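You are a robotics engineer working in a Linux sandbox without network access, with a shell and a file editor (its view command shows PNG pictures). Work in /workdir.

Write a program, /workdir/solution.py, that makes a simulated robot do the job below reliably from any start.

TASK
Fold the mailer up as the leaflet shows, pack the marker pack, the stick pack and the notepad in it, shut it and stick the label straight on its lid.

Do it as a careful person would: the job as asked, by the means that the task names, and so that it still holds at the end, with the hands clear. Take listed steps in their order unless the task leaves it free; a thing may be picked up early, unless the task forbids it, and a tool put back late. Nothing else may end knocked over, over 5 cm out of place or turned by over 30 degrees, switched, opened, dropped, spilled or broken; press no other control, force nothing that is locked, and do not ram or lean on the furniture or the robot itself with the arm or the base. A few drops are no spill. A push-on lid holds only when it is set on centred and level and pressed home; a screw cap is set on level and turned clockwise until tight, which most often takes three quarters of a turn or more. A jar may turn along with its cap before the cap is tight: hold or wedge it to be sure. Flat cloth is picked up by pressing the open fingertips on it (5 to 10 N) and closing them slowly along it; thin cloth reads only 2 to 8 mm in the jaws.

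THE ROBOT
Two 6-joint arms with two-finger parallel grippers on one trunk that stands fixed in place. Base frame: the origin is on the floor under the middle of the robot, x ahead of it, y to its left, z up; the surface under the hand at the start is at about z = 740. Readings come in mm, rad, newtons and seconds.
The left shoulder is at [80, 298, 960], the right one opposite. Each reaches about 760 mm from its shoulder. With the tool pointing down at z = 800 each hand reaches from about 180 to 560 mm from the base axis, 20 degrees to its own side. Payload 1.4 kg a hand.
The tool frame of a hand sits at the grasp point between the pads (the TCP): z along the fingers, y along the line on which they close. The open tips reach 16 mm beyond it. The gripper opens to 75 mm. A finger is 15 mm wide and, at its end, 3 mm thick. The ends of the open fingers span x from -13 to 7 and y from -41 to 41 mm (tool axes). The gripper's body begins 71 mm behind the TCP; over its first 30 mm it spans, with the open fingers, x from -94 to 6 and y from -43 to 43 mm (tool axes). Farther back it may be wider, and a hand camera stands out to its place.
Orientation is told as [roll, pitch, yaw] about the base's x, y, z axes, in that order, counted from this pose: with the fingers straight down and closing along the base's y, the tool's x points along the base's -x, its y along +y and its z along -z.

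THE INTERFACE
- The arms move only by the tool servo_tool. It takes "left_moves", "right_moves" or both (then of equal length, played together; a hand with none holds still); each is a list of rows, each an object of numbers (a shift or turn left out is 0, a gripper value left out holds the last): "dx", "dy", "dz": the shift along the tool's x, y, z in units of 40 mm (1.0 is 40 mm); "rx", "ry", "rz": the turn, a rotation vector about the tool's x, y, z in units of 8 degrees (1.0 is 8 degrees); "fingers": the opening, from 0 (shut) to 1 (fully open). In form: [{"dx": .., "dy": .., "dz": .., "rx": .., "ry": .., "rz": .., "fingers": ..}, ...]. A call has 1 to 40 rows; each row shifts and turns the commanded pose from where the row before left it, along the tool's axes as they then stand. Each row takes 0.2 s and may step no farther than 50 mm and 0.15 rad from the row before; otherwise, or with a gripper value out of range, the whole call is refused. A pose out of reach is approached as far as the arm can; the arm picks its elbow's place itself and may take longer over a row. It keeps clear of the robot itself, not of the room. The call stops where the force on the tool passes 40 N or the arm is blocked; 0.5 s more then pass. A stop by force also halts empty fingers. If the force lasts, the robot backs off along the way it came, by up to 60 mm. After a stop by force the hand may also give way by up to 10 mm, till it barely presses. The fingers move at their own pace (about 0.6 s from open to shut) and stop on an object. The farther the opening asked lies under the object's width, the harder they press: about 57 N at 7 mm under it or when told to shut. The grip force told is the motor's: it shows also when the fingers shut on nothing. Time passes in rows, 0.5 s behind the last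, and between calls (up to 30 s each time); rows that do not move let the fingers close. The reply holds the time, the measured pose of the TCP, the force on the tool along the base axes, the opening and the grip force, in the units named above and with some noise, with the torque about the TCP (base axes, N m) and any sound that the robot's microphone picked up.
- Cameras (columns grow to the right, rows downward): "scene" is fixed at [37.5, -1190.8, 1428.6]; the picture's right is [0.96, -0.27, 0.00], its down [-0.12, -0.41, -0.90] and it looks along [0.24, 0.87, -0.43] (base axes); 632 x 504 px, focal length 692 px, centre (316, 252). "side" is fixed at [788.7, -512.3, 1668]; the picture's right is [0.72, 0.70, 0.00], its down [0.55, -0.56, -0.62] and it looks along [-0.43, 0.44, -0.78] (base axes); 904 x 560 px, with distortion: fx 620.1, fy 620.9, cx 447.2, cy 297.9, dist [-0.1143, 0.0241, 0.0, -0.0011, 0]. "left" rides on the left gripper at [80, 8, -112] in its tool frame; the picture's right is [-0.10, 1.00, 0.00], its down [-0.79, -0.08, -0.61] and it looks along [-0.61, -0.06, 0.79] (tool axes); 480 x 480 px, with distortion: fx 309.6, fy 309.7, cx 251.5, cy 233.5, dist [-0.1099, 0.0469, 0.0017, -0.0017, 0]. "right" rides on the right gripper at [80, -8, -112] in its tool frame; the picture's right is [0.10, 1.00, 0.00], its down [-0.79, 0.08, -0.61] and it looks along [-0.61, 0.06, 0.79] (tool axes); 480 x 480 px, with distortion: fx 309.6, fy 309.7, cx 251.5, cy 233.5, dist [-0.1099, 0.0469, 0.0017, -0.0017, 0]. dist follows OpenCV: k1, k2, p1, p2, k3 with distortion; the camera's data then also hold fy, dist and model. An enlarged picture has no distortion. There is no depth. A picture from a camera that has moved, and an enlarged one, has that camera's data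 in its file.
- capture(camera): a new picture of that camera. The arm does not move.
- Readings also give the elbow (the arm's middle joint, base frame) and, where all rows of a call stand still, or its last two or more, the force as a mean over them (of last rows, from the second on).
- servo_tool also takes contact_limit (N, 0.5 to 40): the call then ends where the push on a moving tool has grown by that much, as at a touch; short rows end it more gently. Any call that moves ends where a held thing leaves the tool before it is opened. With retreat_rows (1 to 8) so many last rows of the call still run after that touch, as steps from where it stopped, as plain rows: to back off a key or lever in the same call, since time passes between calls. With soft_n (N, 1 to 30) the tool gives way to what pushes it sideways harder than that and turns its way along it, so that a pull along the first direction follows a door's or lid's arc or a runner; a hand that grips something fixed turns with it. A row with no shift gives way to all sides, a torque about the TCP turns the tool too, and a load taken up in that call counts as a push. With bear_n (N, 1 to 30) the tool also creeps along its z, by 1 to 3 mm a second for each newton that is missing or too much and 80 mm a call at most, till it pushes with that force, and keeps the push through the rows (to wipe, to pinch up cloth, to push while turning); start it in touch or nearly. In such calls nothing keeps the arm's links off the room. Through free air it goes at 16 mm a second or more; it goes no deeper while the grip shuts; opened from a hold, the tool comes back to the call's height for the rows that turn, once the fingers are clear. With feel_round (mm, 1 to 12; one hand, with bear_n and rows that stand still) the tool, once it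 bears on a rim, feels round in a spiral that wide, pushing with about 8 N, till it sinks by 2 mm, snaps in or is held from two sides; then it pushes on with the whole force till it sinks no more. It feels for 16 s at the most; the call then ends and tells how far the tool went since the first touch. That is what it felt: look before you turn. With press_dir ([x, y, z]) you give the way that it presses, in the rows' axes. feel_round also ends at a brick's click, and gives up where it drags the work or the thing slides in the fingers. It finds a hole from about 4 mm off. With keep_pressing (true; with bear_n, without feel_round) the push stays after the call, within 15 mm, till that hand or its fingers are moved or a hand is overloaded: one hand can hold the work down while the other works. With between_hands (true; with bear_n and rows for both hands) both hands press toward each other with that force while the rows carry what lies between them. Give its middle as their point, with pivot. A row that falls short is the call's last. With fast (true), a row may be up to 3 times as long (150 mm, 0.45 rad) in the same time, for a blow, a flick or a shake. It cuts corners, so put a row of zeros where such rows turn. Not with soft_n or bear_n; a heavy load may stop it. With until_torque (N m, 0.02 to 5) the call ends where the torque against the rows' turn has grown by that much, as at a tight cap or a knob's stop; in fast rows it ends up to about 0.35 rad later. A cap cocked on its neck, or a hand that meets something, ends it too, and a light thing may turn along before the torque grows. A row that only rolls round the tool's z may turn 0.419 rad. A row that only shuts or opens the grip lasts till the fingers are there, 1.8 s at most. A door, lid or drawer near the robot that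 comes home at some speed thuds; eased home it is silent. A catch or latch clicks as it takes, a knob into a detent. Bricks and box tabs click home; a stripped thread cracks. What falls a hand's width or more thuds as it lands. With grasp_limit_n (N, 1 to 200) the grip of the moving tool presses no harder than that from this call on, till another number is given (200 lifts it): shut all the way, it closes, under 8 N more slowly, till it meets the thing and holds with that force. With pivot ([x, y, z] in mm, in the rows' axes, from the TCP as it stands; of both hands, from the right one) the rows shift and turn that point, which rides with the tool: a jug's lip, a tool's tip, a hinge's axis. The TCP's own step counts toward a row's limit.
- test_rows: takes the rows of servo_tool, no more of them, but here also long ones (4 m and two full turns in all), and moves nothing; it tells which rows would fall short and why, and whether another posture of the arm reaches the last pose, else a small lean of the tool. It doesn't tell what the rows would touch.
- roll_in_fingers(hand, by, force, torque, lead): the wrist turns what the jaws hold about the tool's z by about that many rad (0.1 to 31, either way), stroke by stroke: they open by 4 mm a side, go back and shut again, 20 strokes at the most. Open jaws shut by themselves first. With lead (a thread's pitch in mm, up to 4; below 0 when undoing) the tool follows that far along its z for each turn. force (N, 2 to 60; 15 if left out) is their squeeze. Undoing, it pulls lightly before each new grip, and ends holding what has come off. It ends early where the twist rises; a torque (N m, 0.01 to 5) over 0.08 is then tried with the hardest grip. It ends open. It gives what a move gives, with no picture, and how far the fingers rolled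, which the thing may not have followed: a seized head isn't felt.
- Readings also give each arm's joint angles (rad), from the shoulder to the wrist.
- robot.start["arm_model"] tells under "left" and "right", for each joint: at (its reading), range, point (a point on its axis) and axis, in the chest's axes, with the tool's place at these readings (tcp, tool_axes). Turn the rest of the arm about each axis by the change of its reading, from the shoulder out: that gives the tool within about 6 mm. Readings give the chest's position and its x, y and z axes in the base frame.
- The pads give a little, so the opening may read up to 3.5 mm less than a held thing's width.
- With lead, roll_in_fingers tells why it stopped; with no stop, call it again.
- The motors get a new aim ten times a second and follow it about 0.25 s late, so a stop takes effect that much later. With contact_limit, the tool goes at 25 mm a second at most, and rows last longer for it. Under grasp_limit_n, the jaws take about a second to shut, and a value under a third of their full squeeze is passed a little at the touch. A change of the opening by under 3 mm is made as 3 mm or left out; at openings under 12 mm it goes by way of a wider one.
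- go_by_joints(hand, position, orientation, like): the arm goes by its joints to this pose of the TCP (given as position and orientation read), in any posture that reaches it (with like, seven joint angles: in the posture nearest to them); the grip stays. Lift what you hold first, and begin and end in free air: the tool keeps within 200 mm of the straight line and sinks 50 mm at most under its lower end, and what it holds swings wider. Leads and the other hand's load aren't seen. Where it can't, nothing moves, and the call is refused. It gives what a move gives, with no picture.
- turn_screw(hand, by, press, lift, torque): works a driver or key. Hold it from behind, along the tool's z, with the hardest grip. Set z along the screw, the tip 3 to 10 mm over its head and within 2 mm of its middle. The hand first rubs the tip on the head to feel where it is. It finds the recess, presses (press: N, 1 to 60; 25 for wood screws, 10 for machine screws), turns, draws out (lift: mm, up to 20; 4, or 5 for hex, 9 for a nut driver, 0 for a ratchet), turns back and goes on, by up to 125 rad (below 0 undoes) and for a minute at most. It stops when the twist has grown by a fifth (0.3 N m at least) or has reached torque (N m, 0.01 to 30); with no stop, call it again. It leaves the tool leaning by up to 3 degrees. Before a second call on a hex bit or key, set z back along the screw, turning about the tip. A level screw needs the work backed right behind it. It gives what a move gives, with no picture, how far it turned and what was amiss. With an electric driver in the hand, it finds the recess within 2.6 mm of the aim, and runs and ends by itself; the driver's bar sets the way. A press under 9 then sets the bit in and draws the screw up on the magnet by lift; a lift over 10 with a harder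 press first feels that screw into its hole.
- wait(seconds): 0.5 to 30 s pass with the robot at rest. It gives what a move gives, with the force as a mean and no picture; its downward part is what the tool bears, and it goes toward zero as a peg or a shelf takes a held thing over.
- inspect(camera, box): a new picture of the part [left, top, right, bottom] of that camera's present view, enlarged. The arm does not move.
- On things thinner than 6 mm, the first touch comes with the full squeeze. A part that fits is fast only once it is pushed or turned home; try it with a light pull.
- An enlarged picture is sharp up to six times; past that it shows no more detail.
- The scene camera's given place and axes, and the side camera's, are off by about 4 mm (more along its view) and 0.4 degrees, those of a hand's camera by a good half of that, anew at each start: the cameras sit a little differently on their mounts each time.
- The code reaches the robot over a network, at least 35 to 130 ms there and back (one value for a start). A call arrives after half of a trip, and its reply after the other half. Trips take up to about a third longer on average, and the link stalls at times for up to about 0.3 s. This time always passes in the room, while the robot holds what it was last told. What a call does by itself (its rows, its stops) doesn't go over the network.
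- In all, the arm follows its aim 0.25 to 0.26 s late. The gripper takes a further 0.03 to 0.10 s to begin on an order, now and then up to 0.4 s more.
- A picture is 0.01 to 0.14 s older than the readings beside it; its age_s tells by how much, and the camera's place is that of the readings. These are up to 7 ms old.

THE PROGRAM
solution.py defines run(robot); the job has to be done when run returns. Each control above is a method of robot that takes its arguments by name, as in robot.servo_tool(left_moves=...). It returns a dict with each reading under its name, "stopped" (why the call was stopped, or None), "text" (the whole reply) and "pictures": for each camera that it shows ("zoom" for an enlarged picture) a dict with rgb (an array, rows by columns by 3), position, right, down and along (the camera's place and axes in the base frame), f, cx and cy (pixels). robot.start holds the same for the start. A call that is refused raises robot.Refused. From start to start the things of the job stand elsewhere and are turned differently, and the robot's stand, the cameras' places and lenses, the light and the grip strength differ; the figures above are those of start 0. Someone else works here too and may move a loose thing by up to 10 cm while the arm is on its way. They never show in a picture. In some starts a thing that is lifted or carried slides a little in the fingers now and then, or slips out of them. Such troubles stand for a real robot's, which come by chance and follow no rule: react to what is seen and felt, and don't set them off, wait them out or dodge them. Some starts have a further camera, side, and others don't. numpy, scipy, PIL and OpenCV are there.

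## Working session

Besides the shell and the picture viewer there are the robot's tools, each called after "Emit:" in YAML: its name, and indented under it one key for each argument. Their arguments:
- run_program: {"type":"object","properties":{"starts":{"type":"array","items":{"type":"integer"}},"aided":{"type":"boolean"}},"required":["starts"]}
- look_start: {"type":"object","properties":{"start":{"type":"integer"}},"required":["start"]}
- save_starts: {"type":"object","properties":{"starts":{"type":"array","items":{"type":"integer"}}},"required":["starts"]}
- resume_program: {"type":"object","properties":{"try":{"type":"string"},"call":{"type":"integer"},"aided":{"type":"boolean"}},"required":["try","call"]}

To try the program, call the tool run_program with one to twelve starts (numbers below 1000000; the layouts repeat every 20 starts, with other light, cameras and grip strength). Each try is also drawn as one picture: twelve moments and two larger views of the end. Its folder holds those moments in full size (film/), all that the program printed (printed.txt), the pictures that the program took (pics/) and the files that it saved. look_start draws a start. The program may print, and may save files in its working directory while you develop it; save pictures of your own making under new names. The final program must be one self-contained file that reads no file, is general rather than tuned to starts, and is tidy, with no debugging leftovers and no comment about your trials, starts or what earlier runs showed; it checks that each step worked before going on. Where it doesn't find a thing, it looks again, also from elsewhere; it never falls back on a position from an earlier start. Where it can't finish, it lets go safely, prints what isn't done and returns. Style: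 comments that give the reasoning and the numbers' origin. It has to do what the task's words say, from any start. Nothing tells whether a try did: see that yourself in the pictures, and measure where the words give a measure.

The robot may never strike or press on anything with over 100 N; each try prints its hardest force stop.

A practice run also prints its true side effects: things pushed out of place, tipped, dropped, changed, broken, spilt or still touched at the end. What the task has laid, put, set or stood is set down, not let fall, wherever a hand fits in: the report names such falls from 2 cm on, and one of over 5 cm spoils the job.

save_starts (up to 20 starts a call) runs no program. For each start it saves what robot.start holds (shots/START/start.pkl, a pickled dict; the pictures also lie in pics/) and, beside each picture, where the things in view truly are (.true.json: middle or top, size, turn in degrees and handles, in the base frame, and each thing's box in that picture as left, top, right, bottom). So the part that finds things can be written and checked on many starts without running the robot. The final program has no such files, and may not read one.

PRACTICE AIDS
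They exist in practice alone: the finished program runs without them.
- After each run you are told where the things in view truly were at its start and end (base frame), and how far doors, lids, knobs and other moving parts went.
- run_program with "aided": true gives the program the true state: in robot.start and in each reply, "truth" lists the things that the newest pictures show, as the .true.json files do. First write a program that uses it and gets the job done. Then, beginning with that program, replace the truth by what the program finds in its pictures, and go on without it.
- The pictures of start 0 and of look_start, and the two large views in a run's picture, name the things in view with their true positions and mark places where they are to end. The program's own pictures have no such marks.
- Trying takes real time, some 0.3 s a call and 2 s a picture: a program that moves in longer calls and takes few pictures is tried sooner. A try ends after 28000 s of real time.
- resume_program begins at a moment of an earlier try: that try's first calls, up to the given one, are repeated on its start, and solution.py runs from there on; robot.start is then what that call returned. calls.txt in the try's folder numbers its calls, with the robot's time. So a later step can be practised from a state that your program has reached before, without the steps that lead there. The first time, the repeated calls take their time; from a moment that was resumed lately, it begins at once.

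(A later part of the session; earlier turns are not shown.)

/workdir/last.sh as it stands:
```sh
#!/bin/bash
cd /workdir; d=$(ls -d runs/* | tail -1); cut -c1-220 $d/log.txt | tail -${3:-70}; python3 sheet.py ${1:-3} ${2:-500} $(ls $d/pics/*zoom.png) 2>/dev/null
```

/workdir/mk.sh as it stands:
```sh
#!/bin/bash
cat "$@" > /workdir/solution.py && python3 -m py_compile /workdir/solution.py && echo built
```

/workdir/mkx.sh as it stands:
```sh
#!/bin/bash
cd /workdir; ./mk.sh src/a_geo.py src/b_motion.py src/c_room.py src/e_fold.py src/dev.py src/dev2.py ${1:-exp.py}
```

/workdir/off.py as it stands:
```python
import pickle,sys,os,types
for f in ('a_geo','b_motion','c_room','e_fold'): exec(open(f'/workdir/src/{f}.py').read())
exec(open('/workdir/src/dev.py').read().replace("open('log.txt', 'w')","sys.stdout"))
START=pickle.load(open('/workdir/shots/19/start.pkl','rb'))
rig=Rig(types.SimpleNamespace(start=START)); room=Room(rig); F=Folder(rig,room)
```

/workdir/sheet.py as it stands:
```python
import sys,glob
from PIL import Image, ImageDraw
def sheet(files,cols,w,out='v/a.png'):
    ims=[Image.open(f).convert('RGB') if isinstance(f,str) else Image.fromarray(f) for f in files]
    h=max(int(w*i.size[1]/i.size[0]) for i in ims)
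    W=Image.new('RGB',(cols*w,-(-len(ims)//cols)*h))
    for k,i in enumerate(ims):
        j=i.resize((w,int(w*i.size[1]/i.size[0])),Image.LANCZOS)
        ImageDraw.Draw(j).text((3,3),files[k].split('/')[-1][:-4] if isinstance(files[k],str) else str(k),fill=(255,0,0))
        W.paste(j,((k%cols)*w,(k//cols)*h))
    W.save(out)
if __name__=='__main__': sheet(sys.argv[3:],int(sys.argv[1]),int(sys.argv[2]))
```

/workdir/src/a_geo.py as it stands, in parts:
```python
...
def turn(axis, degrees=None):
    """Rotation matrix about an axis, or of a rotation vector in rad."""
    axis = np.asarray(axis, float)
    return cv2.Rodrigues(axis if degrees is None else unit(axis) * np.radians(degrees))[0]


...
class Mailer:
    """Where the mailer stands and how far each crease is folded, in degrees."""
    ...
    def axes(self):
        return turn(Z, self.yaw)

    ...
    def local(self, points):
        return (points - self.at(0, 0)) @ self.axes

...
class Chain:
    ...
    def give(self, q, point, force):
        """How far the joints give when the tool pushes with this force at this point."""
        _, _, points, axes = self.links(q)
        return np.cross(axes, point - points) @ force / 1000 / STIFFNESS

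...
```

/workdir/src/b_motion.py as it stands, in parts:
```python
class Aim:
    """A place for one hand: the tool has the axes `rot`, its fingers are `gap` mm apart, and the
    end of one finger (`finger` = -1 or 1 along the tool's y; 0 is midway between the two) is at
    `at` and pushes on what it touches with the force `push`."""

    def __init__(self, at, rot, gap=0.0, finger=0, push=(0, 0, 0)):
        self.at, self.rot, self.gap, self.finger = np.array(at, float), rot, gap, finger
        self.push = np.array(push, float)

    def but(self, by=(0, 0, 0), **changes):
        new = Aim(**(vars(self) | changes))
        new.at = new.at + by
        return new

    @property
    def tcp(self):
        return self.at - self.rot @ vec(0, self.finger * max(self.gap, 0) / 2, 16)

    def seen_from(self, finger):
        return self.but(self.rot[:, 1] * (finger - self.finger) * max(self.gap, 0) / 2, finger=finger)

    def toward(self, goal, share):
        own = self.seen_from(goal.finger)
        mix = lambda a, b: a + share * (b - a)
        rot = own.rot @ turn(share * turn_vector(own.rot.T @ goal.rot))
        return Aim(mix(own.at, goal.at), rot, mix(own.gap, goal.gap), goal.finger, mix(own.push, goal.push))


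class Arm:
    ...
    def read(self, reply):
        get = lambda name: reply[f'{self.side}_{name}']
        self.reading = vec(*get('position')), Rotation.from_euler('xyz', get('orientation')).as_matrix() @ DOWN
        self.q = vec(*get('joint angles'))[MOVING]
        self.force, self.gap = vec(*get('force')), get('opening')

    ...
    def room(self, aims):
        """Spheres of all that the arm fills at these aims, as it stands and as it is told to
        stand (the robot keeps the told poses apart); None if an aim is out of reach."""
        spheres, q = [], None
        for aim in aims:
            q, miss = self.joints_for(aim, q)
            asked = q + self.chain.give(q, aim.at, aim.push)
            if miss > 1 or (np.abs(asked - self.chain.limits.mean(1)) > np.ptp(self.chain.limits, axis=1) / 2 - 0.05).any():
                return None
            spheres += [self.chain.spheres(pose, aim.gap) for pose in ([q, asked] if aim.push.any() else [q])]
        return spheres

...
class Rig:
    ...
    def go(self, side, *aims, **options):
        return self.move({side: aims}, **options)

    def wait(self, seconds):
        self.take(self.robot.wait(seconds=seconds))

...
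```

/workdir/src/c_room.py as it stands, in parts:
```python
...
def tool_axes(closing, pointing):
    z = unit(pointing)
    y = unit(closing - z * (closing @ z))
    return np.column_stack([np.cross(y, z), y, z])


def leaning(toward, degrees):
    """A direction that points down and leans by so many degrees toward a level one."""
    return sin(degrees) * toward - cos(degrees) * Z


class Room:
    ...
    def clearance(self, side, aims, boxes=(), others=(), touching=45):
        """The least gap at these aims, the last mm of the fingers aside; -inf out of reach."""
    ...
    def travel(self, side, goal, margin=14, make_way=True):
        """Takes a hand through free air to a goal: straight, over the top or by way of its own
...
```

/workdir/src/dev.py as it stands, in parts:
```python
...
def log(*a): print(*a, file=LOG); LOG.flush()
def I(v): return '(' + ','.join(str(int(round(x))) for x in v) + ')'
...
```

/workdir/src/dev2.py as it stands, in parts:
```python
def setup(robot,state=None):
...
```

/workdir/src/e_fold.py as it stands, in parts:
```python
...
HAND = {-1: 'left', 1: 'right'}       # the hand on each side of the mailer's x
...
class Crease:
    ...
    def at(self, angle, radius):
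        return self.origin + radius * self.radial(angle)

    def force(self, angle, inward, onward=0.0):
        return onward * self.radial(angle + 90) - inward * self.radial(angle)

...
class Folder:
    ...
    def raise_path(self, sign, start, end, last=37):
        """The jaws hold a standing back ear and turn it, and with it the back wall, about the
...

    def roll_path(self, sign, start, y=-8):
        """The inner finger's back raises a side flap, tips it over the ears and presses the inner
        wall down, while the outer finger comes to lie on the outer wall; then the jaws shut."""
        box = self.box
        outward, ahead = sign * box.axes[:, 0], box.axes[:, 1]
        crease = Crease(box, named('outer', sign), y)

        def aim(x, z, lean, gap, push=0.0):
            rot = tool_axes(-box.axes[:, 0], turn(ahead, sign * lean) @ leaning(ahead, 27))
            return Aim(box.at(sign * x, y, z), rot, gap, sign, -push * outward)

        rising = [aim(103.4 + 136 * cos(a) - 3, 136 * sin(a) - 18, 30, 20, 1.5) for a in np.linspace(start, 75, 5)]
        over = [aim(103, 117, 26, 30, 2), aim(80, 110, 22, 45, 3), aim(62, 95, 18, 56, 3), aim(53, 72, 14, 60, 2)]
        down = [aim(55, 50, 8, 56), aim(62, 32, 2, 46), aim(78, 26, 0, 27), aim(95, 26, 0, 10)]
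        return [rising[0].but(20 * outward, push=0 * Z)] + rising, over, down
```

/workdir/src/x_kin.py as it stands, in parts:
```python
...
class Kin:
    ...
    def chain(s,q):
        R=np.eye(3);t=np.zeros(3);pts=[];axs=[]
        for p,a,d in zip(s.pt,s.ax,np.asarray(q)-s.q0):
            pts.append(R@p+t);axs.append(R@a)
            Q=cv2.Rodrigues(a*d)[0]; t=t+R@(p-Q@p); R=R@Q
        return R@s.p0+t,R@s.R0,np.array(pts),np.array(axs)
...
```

```bash
cd /workdir && ./last.sh 3 500
```

```text
#120  r(140,-3,31) e(0,-3,3) F(1,-3,1) o0    > at=(406,-12,-95,0) front=80 frontE+=92 backE+=92 frontE-=89 backE-=90 wing-=1
#121  r(141,-7,5) e(1,-7,5) F(1,1,1) o0    > 
#122  r(145,-8,1) e(5,-8,-2) F(0,0,20) o0    > 
#123  r(145,-8,1) e(5,-8,-1) F(2,-1,23) o0    > 
room 25.0
#124  l(-252,-2,21) e(-3,-2,1) F(0,-4,0) o75    > 
#131 touch left -0.2
#132  l(-234,-1,0) e(5,-1,0) F(-6,1,7) o75    > 
#133  l(-233,-1,0) e(6,-1,0) F(-6,2,5) o75 r(143,-8,1) e(3,-8,0) F(5,1,25) o0    > 
#134  l(-205,0,49) e(9,0,-4) F(-3,0,-1) o75 r(144,-7,1) e(4,-7,0) F(3,-1,25) o0    > top-=16 inner-=40
#136  l(-259,-3,36) e(2,-3,4) F(0,-1,1) o75 r(145,-10,0) e(5,-10,-1) F(1,0,24) o0    > top-=3 inner-=23
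#137 snap > 
#138  l(-261,-4,19) e(-5,-4,1) F(1,-3,1) o75    > 
#145 touch left -1.0
#146  l(-220,-1,21) e(4,-1,0) F(0,1,-2) o75    > outer-=2 top-=5 inner-=25
#147  l(-116,0,91) e(0,0,1) F(-3,-5,1) o75    > outer-=46 top-=16 inner-=70
#149 snap > outer-=45
#150  l(-174,0,136) e(2,0,-3) F(1,2,-1) o75    > outer-=21 top-=5 inner-=39
#151  r(142,-2,31) e(2,-2,0) F(0,0,-2) o0    > 
#152 snap > 
=== saved e at call 152: [406,-12,-95] front=80 frontE+=92 backE+=92 frontE-=89 backE-=90 outer-=21 top-=5 inner-=39 wing-=1
clear 51.685287381297115 20.73631067473938
#153  r(102,100,74) e(3,-3,2) F(4,-7,0) o37    > wing+=1
#154  r(103,99,32) e(4,-6,4) F(0,-1,1) o37    > 
#155  r(98,99,27) e(3,-3,0) F(1,-5,-1) o2    > at=(408,-16,-95,1)
#156  r(97,83,38) e(6,-20,-8) F(-2,3,2) o2    > at=(395,-23,-93,0) back=29 backE+=94
clear 50.43929000044356 17.698658993251485
#157  l(-97,82,88) e(2,4,1) F(-4,-7,-1) o47    > 
#158  l(-100,77,46) e(-1,-2,4) F(-1,1,2) o36    > 
#159  l(-97,78,43) e(0,0,2) F(-3,-6,0) o2    > at=(397,-21,-93,1) backE+=93 backE-=89
#160  r(101,94,43) e(5,-9,-2) F(1,1,-3) o36    > at=(393,-20,-92,0) back=28 backE+=92 backE-=90
#161  r(95,77,84) e(1,0,2) F(-1,3,-1) o36    > 
#162  l(-96,61,44) e(-3,-12,1) F(-2,-5,20) o3    > at=(389,-17,-93,0) back=56
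clear 1.1539081841034537 -10.80169713630633
#163  r(102,56,89) e(3,3,2) F(2,-4,0) o36    > back=52
#164  r(104,46,47) e(5,-5,5) F(0,0,1) o36    > 
#165  r(99,47,46) e(1,-4,4) F(0,-1,1) o2    > at=(390,-18,-93,0) backE+=91
#166  l(-96,70,44) e(-1,-2,0) F(-1,0,1) o36    > at=(389,-18,-93,0)
#167  l(-93,48,80) e(1,2,0) F(3,4,-2) o36    > 
#168  r(99,23,24) e(0,-11,-1) F(-1,-2,4) o2    > at=(393,-18,-92,0)
#169  r(101,20,20) e(2,-14,-5) F(2,-5,22) o2    > at=(394,-18,-92,0)
#170 snap > 
=== saved f at call 170: [394,-18,-92] front=80 back=52 frontE+=92 backE+=91 wing+=1 frontE-=89 backE-=90 outer-=21 top-=5 inner-=39 wing-=1
```

View /workdir/v/a.png

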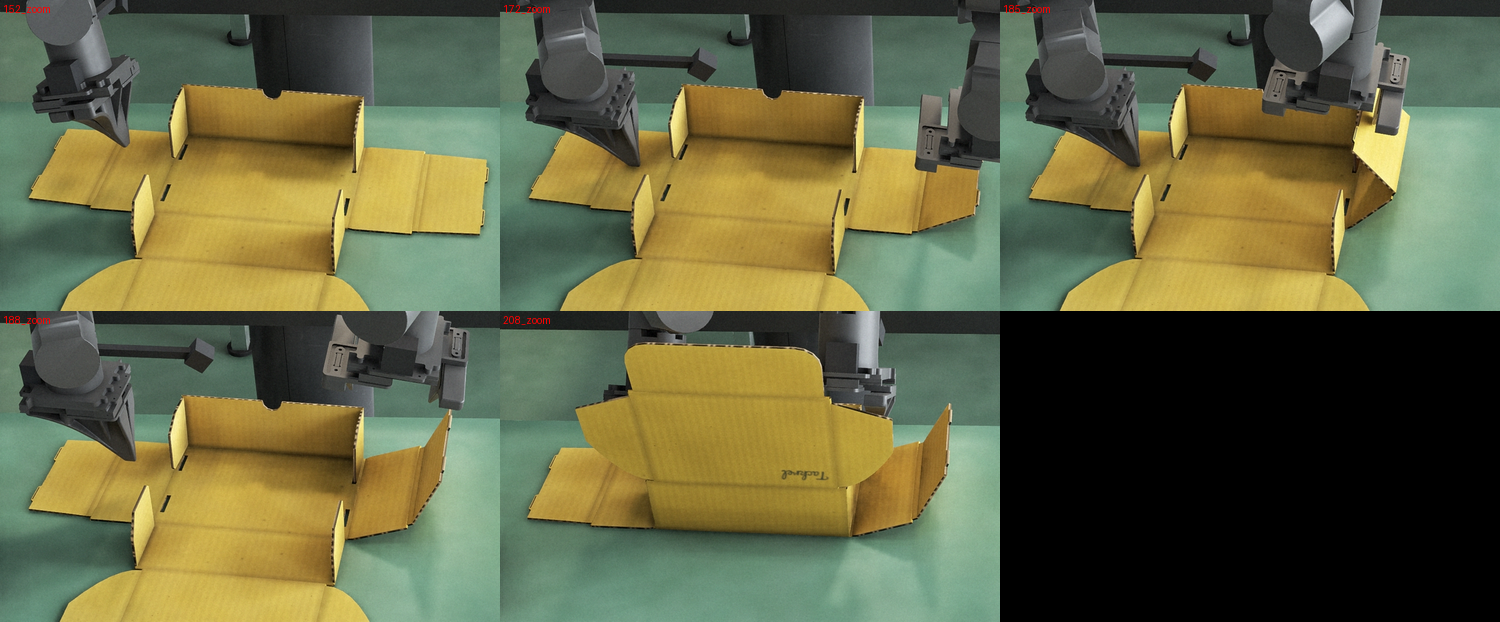

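```bash
cd /workdir
python3 - <<'E'
s=open('src/e_fold.py').read()
a=s.index("    def roll_path(self")
s=s[:a]+'''    def roll_path(self, sign, y=-32, pitch=12):
        """The back of the inner finger curls a side flap and tips it over the ears while the outer
        finger raises its outer wall; then the inner finger turns the inner wall down."""
        box = self.box
        outward, ahead = sign * box.axes[:, 0], box.axes[:, 1]

        def aim(x, z, lean, gap, push=0.0):
            rot = tool_axes(turn(ahead, sign * lean) @ -box.axes[:, 0], turn(ahead, sign * lean) @ leaning(ahead, pitch))
            return Aim(box.at(sign * x, y, z), rot, gap, sign, -push * outward)

        return [aim(255, 10, 38, 4), aim(222, 12, 38, 4, 2), aim(195, 36, 42, 20, 2), aim(160, 62, 45, 42, 2),
                aim(110, 78, 45, 55, 3), aim(85, 80, 45, 55, 3), aim(66, 80, 42, 55, 3), aim(55, 66, 22, 55, 2),
                aim(57, 46, 5, 50, 1), aim(66, 32, 0, 40), aim(80, 25, 0, 26)]
'''
open('src/e_fold.py','w').write(s)
E
cat > t1.py <<'E'
from off import *
room.box=Mailer(394,-18,-92,{'front':80,'back':90,'front ear+':90,'front ear-':90,'back ear+':92,'back ear-':90,'outer-':21,'inner-':44})
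for sg in (-1,1):
  for y,pitch in ((-32,12),(-20,20),(-8,27),(-36,5)):
    p=F.roll_path(sg,y,pitch); print(sg,y,pitch,[round(max(-99,room.clearance(HAND[sg],[a],[room.box.but({'outer-':0,'inner-':0})],touching=30))) for a in p])
p=F.roll_path(-1); print([I(room.box.local(a.seen_from(1).at)) for a in p])
E
python3 t1.py
```

```text
-1 -32 12 [22, 22, 32, 40, 26, 21, 19, 11, 5, 3, 5]
-1 -20 20 [21, 21, 31, 39, 31, 23, 18, 11, 6, 3, 5]
-1 -8 27 [19, 20, 30, 38, 34, 25, 17, 11, 6, 3, 5]
-1 -36 5 [22, 23, 33, 40, 17, 12, 10, 8, -13, -12, -13]
1 -32 12 [22, 22, 32, 40, 26, 21, 19, 11, 5, 3, 5]
1 -20 20 [21, 21, 31, 39, 31, 23, 18, 11, 6, 3, 5]
1 -8 27 [19, 20, 30, 38, 34, 25, 17, 11, 6, 3, 5]
1 -36 5 [22, 23, 33, 40, 17, 12, 10, 8, -13, -12, -13]
['(-258,-32,8)', '(-225,-32,10)', '(-210,-32,23)', '(-190,-32,32)', '(-149,-32,39)', '(-124,-32,41)', '(-107,-32,43)', '(-106,-32,45)', '(-107,-32,42)', '(-106,-32,32)', '(-106,-32,25)']
```

```bash
cd /workdir && cat > exp.py <<'E'
def run(robot):
    rig,room,F,look,save=setup(robot,'035_start19/state_f'); T=rig.robot.box; L,R='left','right'
    T.folds['back']=90; box=look(); p=F.roll_path(-1,-26,16)
    room.travel(L,p[0].but(30*Z)); rig.go(L,p[0],step=20)
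    rig.go(L,*p[1:4],step=15); rig.go(L,p[4],step=15); rig.go(L,*p[5:7],step=15); look(True,half=200,cam='scene')
    rig.go(L,*p[7:9],step=10,degrees=5); look(True,half=200,cam='scene'); rig.go(L,*p[9:],step=8); robot.capture(camera='left'); rig.robot.n+=1
    end=p[-1].seen_from(0).but(gap=-10); end=end.but(at=box.at(-100,-26,25))
    rig.go(L,p[-1].toward(end,.5),end,step=6,grasp_limit_n=200); rig.wait(2); look(True,half=200,cam='scene')
    rig.go(L,end.but(gap=40)); rig.go(L,end.but(70*Z,gap=40)); rig.robot.capture(camera='left'); look(True,half=200,cam='scene'); save('g')
E
./mkx.sh && python3 -c "import solution"
```

```text
built
```

Emit:
resume_program:
  try: "035_start19"
  call: 170
  aided: true

```text
start 19: the program ran to its end; ended at 357 s after 17 calls; force stops 0; side effects: wj mailer right back ear is still touched; picture: runs/036_start19/film.png
truly, at the start (base frame, mm): mailer middle [441.0, 41.0, 741.0], turned -94.0 degrees; marker pack middle [404.0, 420.0, 750.0], turned 45.0 degrees; mailer inside top [445.0, 41.0, 743.0], turned -94.0 degrees; stick pack middle [544.0, 448.0, 750.0], turned 0.0 degrees; notepad middle [583.0, 337.0, 749.0], turned 23.0 degrees; label middle [503.0, -336.0, 815.0], turned -74.0 degrees; mailer right front ear middle [337.0, -81.0, 741.0], turned to -0.0 degrees (shut 90.0, open 0.0); mailer front wall middle [345.0, 48.0, 741.0], turned to 0.0 degrees (shut 90.0, open 0.0); mailer right outer wall middle [432.0, -95.0, 741.0], turned to 0.0 degrees (shut 90.0, open 0.0); mailer right wall top middle [429.0, -131.0, 741.0], turned to 0.0 degrees (shut 90.0, open 0.0); mailer right inner wall middle [427.0, -166.0, 741.0], turned to 0.0 degrees (shut 90.0, open 0.0); mailer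 left front ear middle [355.0, 176.0, 741.0], turned to -0.0 degrees (shut 90.0, open 0.0); mailer right back ear middle [527.0, -94.0, 741.0], turned to 0.0 degrees (shut 90.0, open 0.0); mailer back wall middle [538.0, 34.0, 741.0], turned to -0.0 degrees (shut 90.0, open 0.0); mailer left outer wall middle [451.0, 177.0, 741.0], turned to 0.0 degrees (shut 90.0, open 0.0); mailer left wall top middle [453.0, 212.0, 741.0], turned to 0.0 degrees (shut 90.0, open 0.0)
truly, at the end (base frame, mm): mailer middle [394.0, -19.0, 742.0], turned -92.0 degrees; marker pack middle [404.0, 420.0, 750.0], turned 45.0 degrees; mailer inside top [398.0, -19.0, 743.0], turned -92.0 degrees; stick pack middle [544.0, 448.0, 750.0], turned 0.0 degrees; notepad middle [583.0, 337.0, 749.0], turned 23.0 degrees; label middle [503.0, -336.0, 815.0], turned -74.0 degrees; mailer right back ear middle [426.0, -119.0, 772.0], turned to 91.3 degrees (shut 90.0, open 0.0); mailer left inner wall middle [398.0, 98.0, 814.0], turned to 71.5 degrees (shut 90.0, open 0.0); mailer right outer wall middle [390.0, -155.0, 742.0], turned to 0.0 degrees (shut 90.0, open 0.0); mailer right front ear middle [350.0, -116.0, 777.0], turned to 91.5 degrees (shut 90.0, open 0.0); mailer left front ear middle [356.0, 84.0, 777.0], turned to 87.8 degrees (shut 90.0, open 0.0); mailer left wall top middle [399.0, 126.0, 796.0], turned to 29.5 degrees (shut 90.0, open 0.0); mailer right wall top middle [389.0, -190.0, 742.0], turned to 0.2 degrees (shut 90.0, open 0.0); mailer left outer wall middle [398.0, 105.0, 767.0], turned to 51.4 degrees (shut 90.0, open 0.0); mailer left back ear middle [432.0, 80.0, 772.0], turned to 90.0 degrees (shut 90.0, open 0.0); mailer left lid wing middle [462.0, 96.0, 870.0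], turned to -0.7 degrees (shut 90.0, open 0.0)
truly, parts that move: mailer right front ear turns from 90 (shut) to 0 (open) degrees: -0 at the start, -0 to 91.6 on the way, 91.5 at the end; mailer front wall turns from 90 (shut) to 0 (open) degrees: 0 at the start, 0 to 80.2 on the way, 80.2 at the end; mailer right outer wall turns from 90 (shut) to 0 (open) degrees: 0 at the start, 0 to 0.3 on the way, 0 at the end; mailer right wall top turns from 90 (shut) to 0 (open) degrees: 0 at the start, 0 to 0.3 on the way, 0.2 at the end; mailer right inner wall turns from 90 (shut) to 0 (open) degrees: 0 at the start, 0 to 0 on the way, -0 at the end; mailer left front ear turns from 90 (shut) to 0 (open) degrees: -0 at the start, -0 to 90.5 on the way, 87.8 at the end; mailer right back ear turns from 90 (shut) to 0 (open) degrees: 0 at the start, 0 to 93.6 on the way, 91.3 at the end; mailer back wall turns from 90 (shut) to 0 (open) degrees: -0 at the start, -0 to 90 on the way, 90 at the end
```

```bash
cd /workdir && cat > last.sh <<'E'
#!/bin/bash
# newest run: log + sheet of the pictures taken in the resumed part (N newest)
cd /workdir; d=$(ls -d runs/* | tail -1); cut -c1-220 $d/log.txt | tail -${4:-70}; python3 sheet.py ${1:-3} ${2:-500} $(ls $d/pics/*.png | grep -v -E "/000_" | tail -${3:-6}) 2>/dev/null
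E
./last.sh 3 500 6
```

```text
#171  l(-258,-25,41) e(-3,1,1) F(1,-2,1) o4    > at=(394,-18,-92,0) front=80 back=90 frontE+=92 backE+=91 wing+=1 frontE-=89 backE-=90 outer-=21 top-=3 inner-=31 wing-=1
#172  l(-257,-28,10) e(-2,-2,0) F(0,0,2) o3    > 
#173  l(-161,-29,60) e(-1,-3,-2) F(-3,2,-1) o42    > outer-=36 top-=8 inner-=48
#174  l(-108,-30,80) e(2,-4,2) F(-1,-1,-3) o55    > outer-=78 top-=9 inner-=46
#175  l(-62,-30,84) e(5,-5,4) F(-2,-1,-2) o55    > at=(393,-19,-92,0) frontE-=90 outer-=90 top-=14 inner-=63
#176 snap > 
#177  l(-51,-24,49) e(7,1,3) F(0,0,1) o51    > backE+=92 outer-=89 top-=15 inner-=109
#178 snap > 
#179  l(-73,-23,31) e(8,2,6) F(1,-2,12) o27    > outer-=90 top-=28 inner-=126
#181  l(-96,-22,28) e(6,3,3) F(3,1,7) o9    > top-=53 inner-=125
#183 snap > at=(394,-19,-92,0) top-=57 inner-=123
#184  l(-94,-23,29) e(7,3,4) F(1,0,1) o40    > outer-=89 top-=46 inner-=113
#185  l(-96,-23,93) e(5,3,-2) F(0,0,-2) o40    > backE+=91 frontE-=88 outer-=52 top-=30 inner-=72 wing-=-1
#187 snap > outer-=51
=== saved g at call 187: [394,-19,-92] front=80 back=90 frontE+=92 backE+=91 wing+=1 frontE-=88 backE-=90 outer-=51 top-=30 inner-=72
```

View /workdir/v/a.png

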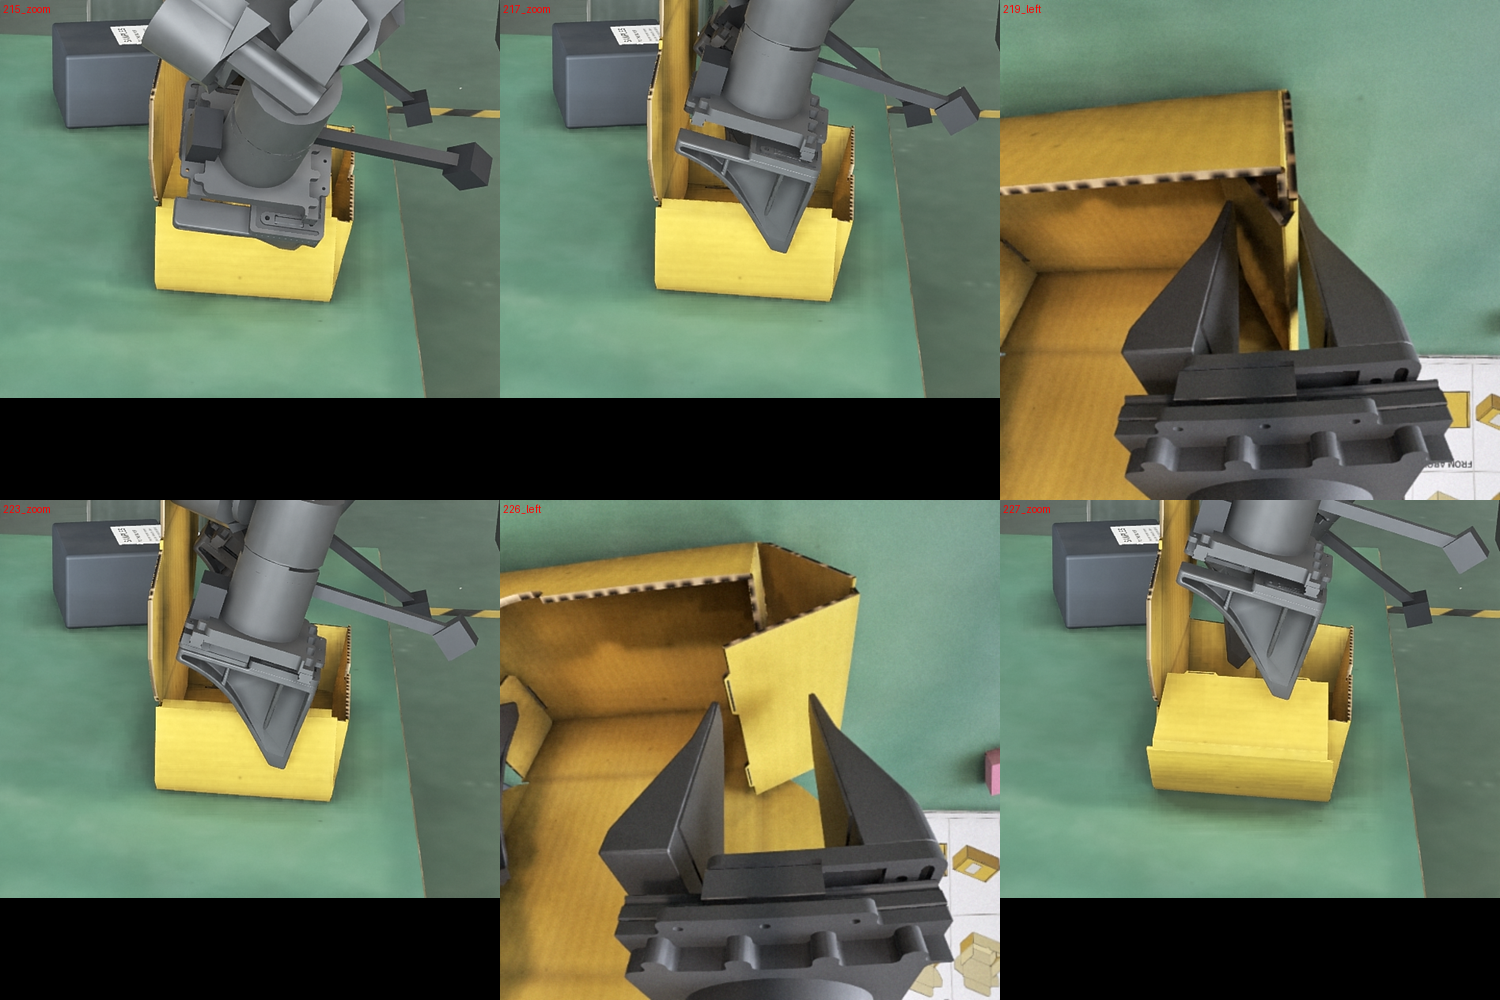

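```bash
cd /workdir
python3 - <<'E'
s=open('src/a_geo.py').read()
s=s.replace('''`at` and pushes on what it touches with the force `push`."""

    def __init__(self, at, rot, gap=0.0, finger=0, push=(0, 0, 0)):
        self.at, self.rot, self.gap, self.finger = np.array(at, float), rot, gap, finger
        self.push = np.array(push, float)
''','''`at`. The hand pushes with the force `push`, `back` mm behind that end."""

    def __init__(self, at, rot, gap=0.0, finger=0, push=(0, 0, 0), back=0.0):
        self.at, self.rot, self.gap, self.finger = np.array(at, float), rot, gap, finger
        self.push, self.back = np.array(push, float), back
''') if '`at` and pushes' in s else s
open('src/a_geo.py','w').write(s)
s=open('src/b_motion.py').read()
s=s.replace('''`at` and pushes on what it touches with the force `push`."""

    def __init__(self, at, rot, gap=0.0, finger=0, push=(0, 0, 0)):
        self.at, self.rot, self.gap, self.finger = np.array(at, float), rot, gap, finger
        self.push = np.array(push, float)
''','''`at`. The hand pushes with the force `push`, `back` mm behind that end."""
    back = 0.0

    def __init__(self, at, rot, gap=0.0, finger=0, push=(0, 0, 0), back=0.0):
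        self.at, self.rot, self.gap, self.finger = np.array(at, float), rot, gap, finger
        self.push, self.back = np.array(push, float), back
''')
s=s.replace("goal.finger, mix(own.push, goal.push))","goal.finger, mix(own.push, goal.push),\n                   mix(own.back, goal.back))")
s=s.replace("self.chain.give(q, aim.at, aim.push)","self.chain.give(q, aim.at - aim.back * aim.rot[:, 2], aim.push)")
open('src/b_motion.py','w').write(s)
s=open('src/e_fold.py').read()
s+='''
    def seat_path(self, sign):
        """With the rolled wall loosely between the fingers, the tool tilts till the edge of the
        gripper's body, 87 mm behind the tips, can press the top of the roll down."""
        box = self.box

        def aim(y, z, pitch, gap, push=0.0):
            rot = tool_axes(-box.axes[:, 0], leaning(box.axes[:, 1], pitch))
            return Aim(box.at(sign * 100, y, z), rot, gap, 0, -push * Z, 87)

        return [aim(-26, 25, 16, 14), aim(0, 30, 34, 14), aim(28, 27, 50, 14), aim(28, 17, 50, 12, 10), aim(28, 17, 50, 11, 30)]
'''
open('src/e_fold.py','w').write(s)
E
grep -n "back" src/b_motion.py | head; cat > t1.py <<'E'
from off import *
room.box=Mailer(394,-18,-92,{'front':80,'back':90,'front ear+':90,'front ear-':90,'back ear+':92,'back ear-':90})
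for sg in (-1,1):
    p=F.seat_path(sg); o=rig.arms[HAND[-sg]].room(F.raise_path(-sg,80,93)[-1:]); print([round(max(-99,room.clearance(HAND[sg],[a],[room.box],o,touching=100))) for a in p])
E
python3 t1.py
cat > exp.py <<'E'
def run(robot):
    rig,room,F,look,save=setup(robot,'035_start19/state_f'); T=rig.robot.box; L,R='left','right'
    T.folds['back']=90; box=look(); p=F.roll_path(-1,-26,16)
    room.travel(L,p[0].but(30*Z)); rig.go(L,*p[:7],step=15)
    rig.go(L,*p[7:],step=10,degrees=5); save('r')
    p=F.seat_path(-1)
    rig.go(L,*p[:3],step=12,degrees=5,grasp_limit_n=200); look(True,half=200,cam='scene')
    rig.go(L,p[3],step=5); rig.go(L,p[4],step=5); rig.wait(2); look(True,half=200,cam='scene')
    end=p[2]; rig.go(L,end.but(gap=-10)); rig.go(L,end.but(gap=40)); rig.go(L,end.but(70*Z,gap=40)); rig.robot.capture(camera='left'); look(True,half=200,cam='scene'); save('g')
E
./mkx.sh && python3 -c "import solution"
```

```text
4:    `at`. The hand pushes with the force `push`, `back` mm behind that end."""
5:    back = 0.0
7:    def __init__(self, at, rot, gap=0.0, finger=0, push=(0, 0, 0), back=0.0):
9:        self.push, self.back = np.array(push, float), back
28:                   mix(own.back, goal.back))
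70:            asked = q + self.chain.give(q, aim.at - aim.back * aim.rot[:, 2], aim.push)
94:        asked = q - self.offset + self.chain.give(q, aim.at - aim.back * aim.rot[:, 2], aim.push)
[15, 36, 14, -3, -13]
[15, 36, 14, -2, -14]
built
```

Emit:
resume_program:
  try: "035_start19"
  call: 170
  aided: true

```text
start 19: the program ran to its end; ended at 357 s after 14 calls; force stops 1, the hardest at 49 N; side effects: wj mailer right back ear is still touched; picture: runs/037_start19/film.png
truly, at the start (base frame, mm): mailer middle [441.0, 41.0, 741.0], turned -94.0 degrees; marker pack middle [404.0, 420.0, 750.0], turned 45.0 degrees; mailer inside top [445.0, 41.0, 743.0], turned -94.0 degrees; stick pack middle [544.0, 448.0, 750.0], turned 0.0 degrees; notepad middle [583.0, 337.0, 749.0], turned 23.0 degrees; label middle [503.0, -336.0, 815.0], turned -74.0 degrees; mailer right front ear middle [337.0, -81.0, 741.0], turned to -0.0 degrees (shut 90.0, open 0.0); mailer front wall middle [345.0, 48.0, 741.0], turned to 0.0 degrees (shut 90.0, open 0.0); mailer right outer wall middle [432.0, -95.0, 741.0], turned to 0.0 degrees (shut 90.0, open 0.0); mailer right wall top middle [429.0, -131.0, 741.0], turned to 0.0 degrees (shut 90.0, open 0.0); mailer right inner wall middle [427.0, -166.0, 741.0], turned to 0.0 degrees (shut 90.0, open 0.0); mailer left front ear middle [355.0, 176.0, 741.0], turned to -0.0 degrees (shut 90.0, open 0.0); mailer right back ear middle [527.0, -94.0, 741.0], turned to 0.0 degrees (shut 90.0, open 0.0); mailer back wall middle [538.0, 34.0, 741.0], turned to -0.0 degrees (shut 90.0, open 0.0); mailer left outer wall middle [451.0, 177.0, 741.0], turned to 0.0 degrees (shut 90.0, open 0.0); mailer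 left wall top middle [453.0, 212.0, 741.0], turned to 0.0 degrees (shut 90.0, open 0.0)
truly, at the end (base frame, mm): mailer middle [419.0, -13.0, 742.0], turned -102.0 degrees; marker pack middle [404.0, 420.0, 750.0], turned 45.0 degrees; stick pack middle [544.0, 448.0, 750.0], turned 0.0 degrees; notepad middle [583.0, 337.0, 749.0], turned 23.0 degrees; label middle [503.0, -336.0, 815.0], turned -74.0 degrees; mailer right back ear middle [432.0, -121.0, 773.0], turned to 83.4 degrees (shut 90.0, open 0.0); mailer left inner wall middle [441.0, 100.0, 814.0], turned to 71.2 degrees (shut 90.0, open 0.0); mailer right outer wall middle [391.0, -146.0, 742.0], turned to 0.4 degrees (shut 90.0, open 0.0); mailer right front ear middle [358.0, -102.0, 777.0], turned to 91.5 degrees (shut 90.0, open 0.0); mailer left front ear middle [398.0, 94.0, 777.0], turned to 89.1 degrees (shut 90.0, open 0.0); mailer left wall top middle [447.0, 128.0, 797.0], turned to 31.6 degrees (shut 90.0, open 0.0); mailer right wall top middle [384.0, -181.0, 743.0], turned to 0.2 degrees (shut 90.0, open 0.0); mailer left outer wall middle [443.0, 108.0, 768.0], turned to 51.6 degrees (shut 90.0, open 0.0); mailer left back ear middle [472.0, 78.0, 773.0], turned to 90.0 degrees (shut 90.0, open 0.0); mailer left lid wing middle [503.0, 88.0, 871.0], turned to -1.4 degrees (shut 90.0, open 0.0); mailer right lid wing middle [455.0, -139.0, 871.0], turned to 1.3 degrees (shut 90.0, open 0.0)
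truly, parts that move: mailer right front ear turns from 90 (shut) to 0 (open) degrees: -0 at the start, -0 to 91.5 on the way, 91.5 at the end; mailer front wall turns from 90 (shut) to 0 (open) degrees: 0 at the start, 0 to 80 on the way, 80 at the end; mailer right outer wall turns from 90 (shut) to 0 (open) degrees: 0 at the start, 0 to 0.4 on the way, 0.4 at the end; mailer right wall top turns from 90 (shut) to 0 (open) degrees: 0 at the start, 0 to 0.2 on the way, 0.2 at the end; mailer right inner wall turns from 90 (shut) to 0 (open) degrees: 0 at the start, 0 to 0 on the way, -0 at the end; mailer left front ear turns from 90 (shut) to 0 (open) degrees: -0 at the start, -0 to 90.4 on the way, 89.1 at the end; mailer right back ear turns from 90 (shut) to 0 (open) degrees: 0 at the start, 0 to 91.7 on the way, 83.4 at the end; mailer back wall turns from 90 (shut) to 0 (open) degrees: -0 at the start, -0 to 89.8 on the way, 89.8 at the end
```

```bash
cd /workdir && ./last.sh 4 400 4
```

```text
#171  l(-258,-23,42) e(-3,3,2) F(1,-1,2) o7    > at=(394,-18,-92,0) front=80 back=90 frontE+=92 backE+=91 wing+=1 frontE-=89 backE-=90 outer-=21 top-=3 inner-=31 wing-=1
#172  l(-62,-30,84) e(5,-5,4) F(-1,0,-1) o55    > at=(393,-19,-92,0) backE+=92 frontE-=90 outer-=90 top-=14 inner-=63
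#173  l(-73,-22,32) e(9,2,7) F(-1,-3,10) o28    > at=(393,-19,-91,0) top-=28 inner-=125
=== saved r at call 173: [393,-19,-91] front=80 back=90 frontE+=92 backE+=92 wing+=1 frontE-=90 backE-=90 outer-=90 top-=28 inner-=125 wing-=1
#174  l(-95,-12,20) e(2,-11,-7) F(-1,-7,11) o15    > at=(410,-15,-100,0) backE+=84 top-=52 inner-=123
#175 snap > 
#176  l(-95,-10,20) e(2,-8,3) F(-5,-8,19) o12   stops so far: 1, the hardest at 49 N | stopped in row 4 (left hand): the force on the tool passed its limit at 49 N (the readings > at=(411,-15,-100,0) backE+=85 top-=55 in
#177  l(-96,-10,22) e(3,-7,5) F(-2,-4,10) o9   stops so far: 1, the hardest at 49 N | stopped in row 2 (left hand): the held thing left the tool; the commanded pose is now the  > at=(413,-17,-99,0) backE+=86 top-=57
#179 snap > at=(414,-17,-99,1) top-=58 inner-=121
#180  l(-96,-10,23) e(3,-6,-4) F(-3,-7,1) o9   stops so far: 1, the hardest at 49 N > top-=59
#181  l(-93,-10,25) e(3,-2,-2) F(1,-2,0) o40   stops so far: 1, the hardest at 49 N > at=(417,-15,-100,1) backE+=85 top-=48 inner-=113
#182  l(-89,-9,97) e(4,4,0) F(-1,0,-2) o40   stops so far: 1, the hardest at 49 N > at=(419,-13,-102,1) backE+=83 frontE-=89 outer-=52 top-=32 inner-=72 wing-=-1
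#184 snap > inner-=71
=== saved g at call 184: [419,-13,-102 t1] front=80 back=90 frontE+=92 backE+=83 wing+=1 frontE-=89 backE-=90 outer-=52 top-=32 inner-=71 wing-=-1
```

View /workdir/v/a.png

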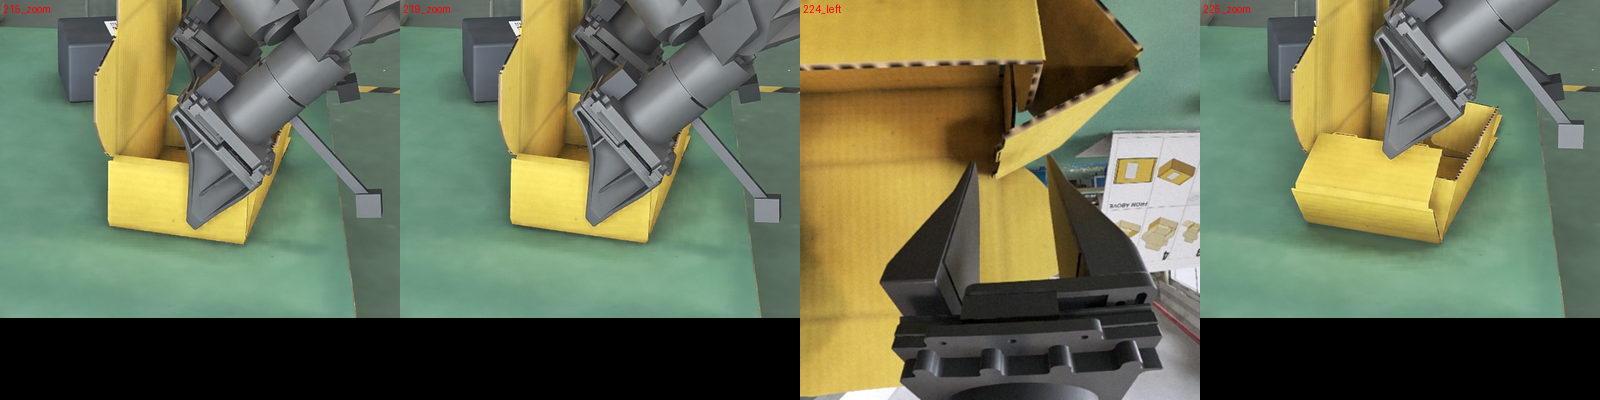

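```bash
cd /workdir && python3 - <<'E'
s=open('src/e_fold.py').read()
a=s.index("    def roll_path(self")
s=s[:a]+'''    def roll_path(self, sign):
        """The back of the inner finger curls a side flap and tips it over the ears while the outer
        finger raises its outer wall; then the inner finger turns the inner wall down. The tool ends
        tilted so far that the edge of its body, 87 mm behind the tips, can press on the roll."""
        box = self.box
        outward, ahead = sign * box.axes[:, 0], box.axes[:, 1]

        def aim(x, z, lean, pitch, gap, push=0.0):
            rot = turn(ahead, sign * lean) @ tool_axes(-box.axes[:, 0], leaning(ahead, pitch))
            return Aim(box.at(sign * x, 34, z), rot, gap, sign, -push * outward)

        return [aim(255, 14, 38, 30, 4), aim(222, 16, 38, 30, 4, 2), aim(195, 38, 42, 36, 20, 2), aim(160, 64, 45, 44, 42, 2),
                aim(110, 80, 45, 50, 55, 3), aim(85, 82, 45, 50, 55, 3), aim(68, 82, 42, 50, 55, 2), aim(58, 68, 22, 50, 53, 1),
                aim(61, 50, 5, 50, 46), aim(70, 38, 0, 50, 36), aim(84, 31, 0, 50, 22), aim(94, 29, 0, 50, 12)]
'''
open('src/e_fold.py','w').write(s)
E
cat > t1.py <<'E'
from off import *
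room.box=Mailer(394,-18,-92,{'front':80,'back':90,'front ear+':90,'front ear-':90,'back ear+':92,'back ear-':90})
for sg in (-1,1):
    p=F.roll_path(sg); o=rig.arms[HAND[-sg]].room(F.raise_path(-sg,80,93)[-1:]); print([round(max(-99,room.clearance(HAND[sg],[a],[room.box],o,touching=60))) for a in p])
E
python3 t1.py
cat > exp.py <<'E'
def run(robot):
    rig,room,F,look,save=setup(robot,'035_start19/state_f'); T=rig.robot.box; L,R='left','right'
    T.folds['back']=90; box=look(); p=F.roll_path(-1)
    room.travel(L,p[0].but(30*Z)); rig.go(L,*p[:7],step=15)
    rig.go(L,*p[7:10],step=10,degrees=5); rig.go(L,*p[10:],step=8,grasp_limit_n=12); save('r'); look(True,half=200,cam='scene')
    a=p[-1].but(back=87)
    for f in (0,0,5,10,15,20,25,30,30,30):
        a=a.but(np.clip((rig.arms[L].force[2]-f-4)/3,-3,0)*Z,push=-f*Z); rig.go(L,a,step=5)
    look(True,half=200,cam='scene')
    end=p[-1]; rig.go(L,end.but(gap=40)); rig.go(L,end.but(70*Z,gap=40)); rig.robot.capture(camera='left'); look(True,half=200,cam='scene'); save('g')
E
./mkx.sh && python3 -c "import solution"
```

```text
[38, 40, 44, 45, 31, 28, 28, 27, 23, 15, 10, 9]
[38, 40, 44, 45, 31, 28, 28, 27, 23, 15, 10, 9]
built
```

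Emit:
resume_program:
  try: "035_start19"
  call: 170
  aided: true

```text
start 19: the program ran to its end; ended at 367 s after 20 calls; force stops 4, the hardest at 45 N; side effects: wj mailer right back ear is still touched; wj mailer left inner is still touched; picture: runs/038_start19/film.png
truly, at the start (base frame, mm): mailer middle [441.0, 41.0, 741.0], turned -94.0 degrees; marker pack middle [404.0, 420.0, 750.0], turned 45.0 degrees; mailer inside top [445.0, 41.0, 743.0], turned -94.0 degrees; stick pack middle [544.0, 448.0, 750.0], turned 0.0 degrees; notepad middle [583.0, 337.0, 749.0], turned 23.0 degrees; label middle [503.0, -336.0, 815.0], turned -74.0 degrees; mailer right front ear middle [337.0, -81.0, 741.0], turned to -0.0 degrees (shut 90.0, open 0.0); mailer front wall middle [345.0, 48.0, 741.0], turned to 0.0 degrees (shut 90.0, open 0.0); mailer right outer wall middle [432.0, -95.0, 741.0], turned to 0.0 degrees (shut 90.0, open 0.0); mailer right wall top middle [429.0, -131.0, 741.0], turned to 0.0 degrees (shut 90.0, open 0.0); mailer right inner wall middle [427.0, -166.0, 741.0], turned to 0.0 degrees (shut 90.0, open 0.0); mailer left front ear middle [355.0, 176.0, 741.0], turned to -0.0 degrees (shut 90.0, open 0.0); mailer right back ear middle [527.0, -94.0, 741.0], turned to 0.0 degrees (shut 90.0, open 0.0); mailer back wall middle [538.0, 34.0, 741.0], turned to -0.0 degrees (shut 90.0, open 0.0); mailer left outer wall middle [451.0, 177.0, 741.0], turned to 0.0 degrees (shut 90.0, open 0.0); mailer left wall top middle [453.0, 212.0, 741.0], turned to 0.0 degrees (shut 90.0, open 0.0)
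truly, at the end (base frame, mm): mailer middle [397.0, -15.0, 742.0], turned -93.0 degrees; marker pack middle [404.0, 420.0, 750.0], turned 45.0 degrees; mailer inside top [401.0, -15.0, 743.0], turned -93.0 degrees; stick pack middle [544.0, 448.0, 750.0], turned 0.0 degrees; notepad middle [583.0, 337.0, 749.0], turned 23.0 degrees; label middle [503.0, -336.0, 815.0], turned -74.0 degrees; mailer right back ear middle [427.0, -116.0, 773.0], turned to 91.3 degrees (shut 90.0, open 0.0); mailer left inner wall middle [402.0, 99.0, 809.0], turned to 72.5 degrees (shut 90.0, open 0.0); mailer left wall top middle [404.0, 129.0, 796.0], turned to 37.7 degrees (shut 90.0, open 0.0); mailer right outer wall middle [390.0, -151.0, 742.0], turned to 0.8 degrees (shut 90.0, open 0.0); mailer right front ear middle [351.0, -112.0, 777.0], turned to 91.5 degrees (shut 90.0, open 0.0); mailer left lid wing middle [466.0, 98.0, 870.0], turned to 1.1 degrees (shut 90.0, open 0.0); mailer left back ear middle [437.0, 84.0, 773.0], turned to 89.6 degrees (shut 90.0, open 0.0); mailer left outer wall middle [403.0, 109.0, 767.0], turned to 51.4 degrees (shut 90.0, open 0.0); mailer left front ear middle [361.0, 89.0, 777.0], turned to 87.2 degrees (shut 90.0, open 0.0); mailer right wall top middle [388.0, -186.0, 743.0], turned to 0.2 degrees (shut 90.0, open 0.0)
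truly, parts that move: mailer right front ear turns from 90 (shut) to 0 (open) degrees: -0 at the start, -0 to 91.5 on the way, 91.5 at the end; mailer front wall turns from 90 (shut) to 0 (open) degrees: 0 at the start, 0 to 79.5 on the way, 79.5 at the end; mailer right outer wall turns from 90 (shut) to 0 (open) degrees: 0 at the start, 0 to 0.8 on the way, 0.8 at the end; mailer right wall top turns from 90 (shut) to 0 (open) degrees: 0 at the start, 0 to 0.2 on the way, 0.2 at the end; mailer right inner wall turns from 90 (shut) to 0 (open) degrees: 0 at the start, 0 to 0 on the way, -0 at the end; mailer left front ear turns from 90 (shut) to 0 (open) degrees: -0 at the start, -0 to 90.8 on the way, 87.2 at the end; mailer right back ear turns from 90 (shut) to 0 (open) degrees: 0 at the start, 0 to 91.7 on the way, 91.3 at the end; mailer back wall turns from 90 (shut) to 0 (open) degrees: -0 at the start, -0 to 89.9 on the way, 89.9 at the end
```

```bash
cd /workdir && ./last.sh 4 400 4
```

```text
#171  l(-257,33,43) e(-2,-1,-1) F(1,-2,2) o4    > at=(394,-18,-92,0) front=80 back=90 frontE+=92 backE+=91 wing+=1 frontE-=89 backE-=90 outer-=21 top-=5 inner-=39 wing-=1
#172  l(-62,33,94) e(6,1,12) F(-2,-1,-1) o56    > at=(395,-18,-93,0) frontE-=91 backE-=92 outer-=90 top-=12 inner-=63
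#173  l(-64,39,48) e(7,6,10) F(-1,-2,3) o36    > at=(395,-19,-92,0) frontE-=90 backE-=90 top-=14 inner-=125
#174  l(-73,39,43) e(22,9,14) F(3,-6,12) o29    > at=(396,-18,-93,0) backE+=90 top-=23 inner-=126
=== saved r at call 174: [396,-18,-93] front=80 back=90 frontE+=92 backE+=90 wing+=1 frontE-=90 backE-=90 outer-=90 top-=23 inner-=126 wing-=1
#175 snap > top-=24
#176  l(-75,39,42) e(20,9,13) F(3,-1,6) o27    > backE+=91 top-=28 inner-=125
#177  l(-77,39,41) e(17,8,12) F(2,1,4) o23    > top-=32
#178  l(-81,38,37) e(13,8,10) F(-1,-4,11) o20    > top-=39 inner-=124
#179  l(-87,37,34) e(7,7,8) F(1,-1,10) o13    > top-=48
#180  l(-89,36,29) e(6,5,6) F(1,2,14) o12    > top-=53 inner-=122
#181  l(-88,38,31) e(6,8,11) F(-2,-7,14) o12   stopped in row 2 (left hand): the held thing left the tool; the commanded pose is now the  > top-=59 inner-=117
#182  l(-89,38,30) e(6,8,13) F(-3,-8,21) o12   stops so far: 1, the hardest at 42 N | stopped in row 9 (left hand): the force on the tool passed its limit at 42 N (the readings > top-=69 inner-=107
#183  l(-88,39,31) e(6,9,17) F(-3,-8,20) o12   stops so far: 2, the hardest at 45 N | stopped in row 8 (left hand): the force on the tool passed its limit at 45 N (the readings > backE+=92
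#184  l(-89,40,32) e(6,11,21) F(-2,-6,18) o12   stops so far: 3, the hardest at 45 N | stopped in row 8 (left hand): the force on the tool passed its limit at 43 N (the readings > at=(397,-19,-93,0) top-=70
#185  l(-89,41,33) e(7,12,24) F(-3,-6,17) o12   stops so far: 4, the hardest at 45 N | stopped in row 9 (left hand): the force on the tool passed its limit at 44 N (the readings > backE+=91 top-=69 inner-=108
#186 snap > at=(398,-19,-93,0)
#187  l(-85,38,30) e(7,5,1) F(3,3,0) o40   stops so far: 4, the hardest at 45 N > at=(395,-16,-92,0) backE+=92 top-=62 inner-=110
#188  l(-87,32,94) e(4,2,-5) F(1,0,-1) o40   stops so far: 4, the hardest at 45 N > at=(397,-15,-93,0) backE+=91 outer+=1 frontE-=87 outer-=52 top-=37 inner-=72
#190 snap > outer-=51 top-=38
=== saved g at call 190: [397,-15,-93] front=80 back=90 frontE+=92 backE+=91 wing+=1 frontE-=87 backE-=90 outer-=51 top-=38 inner-=72 wing-=1
```

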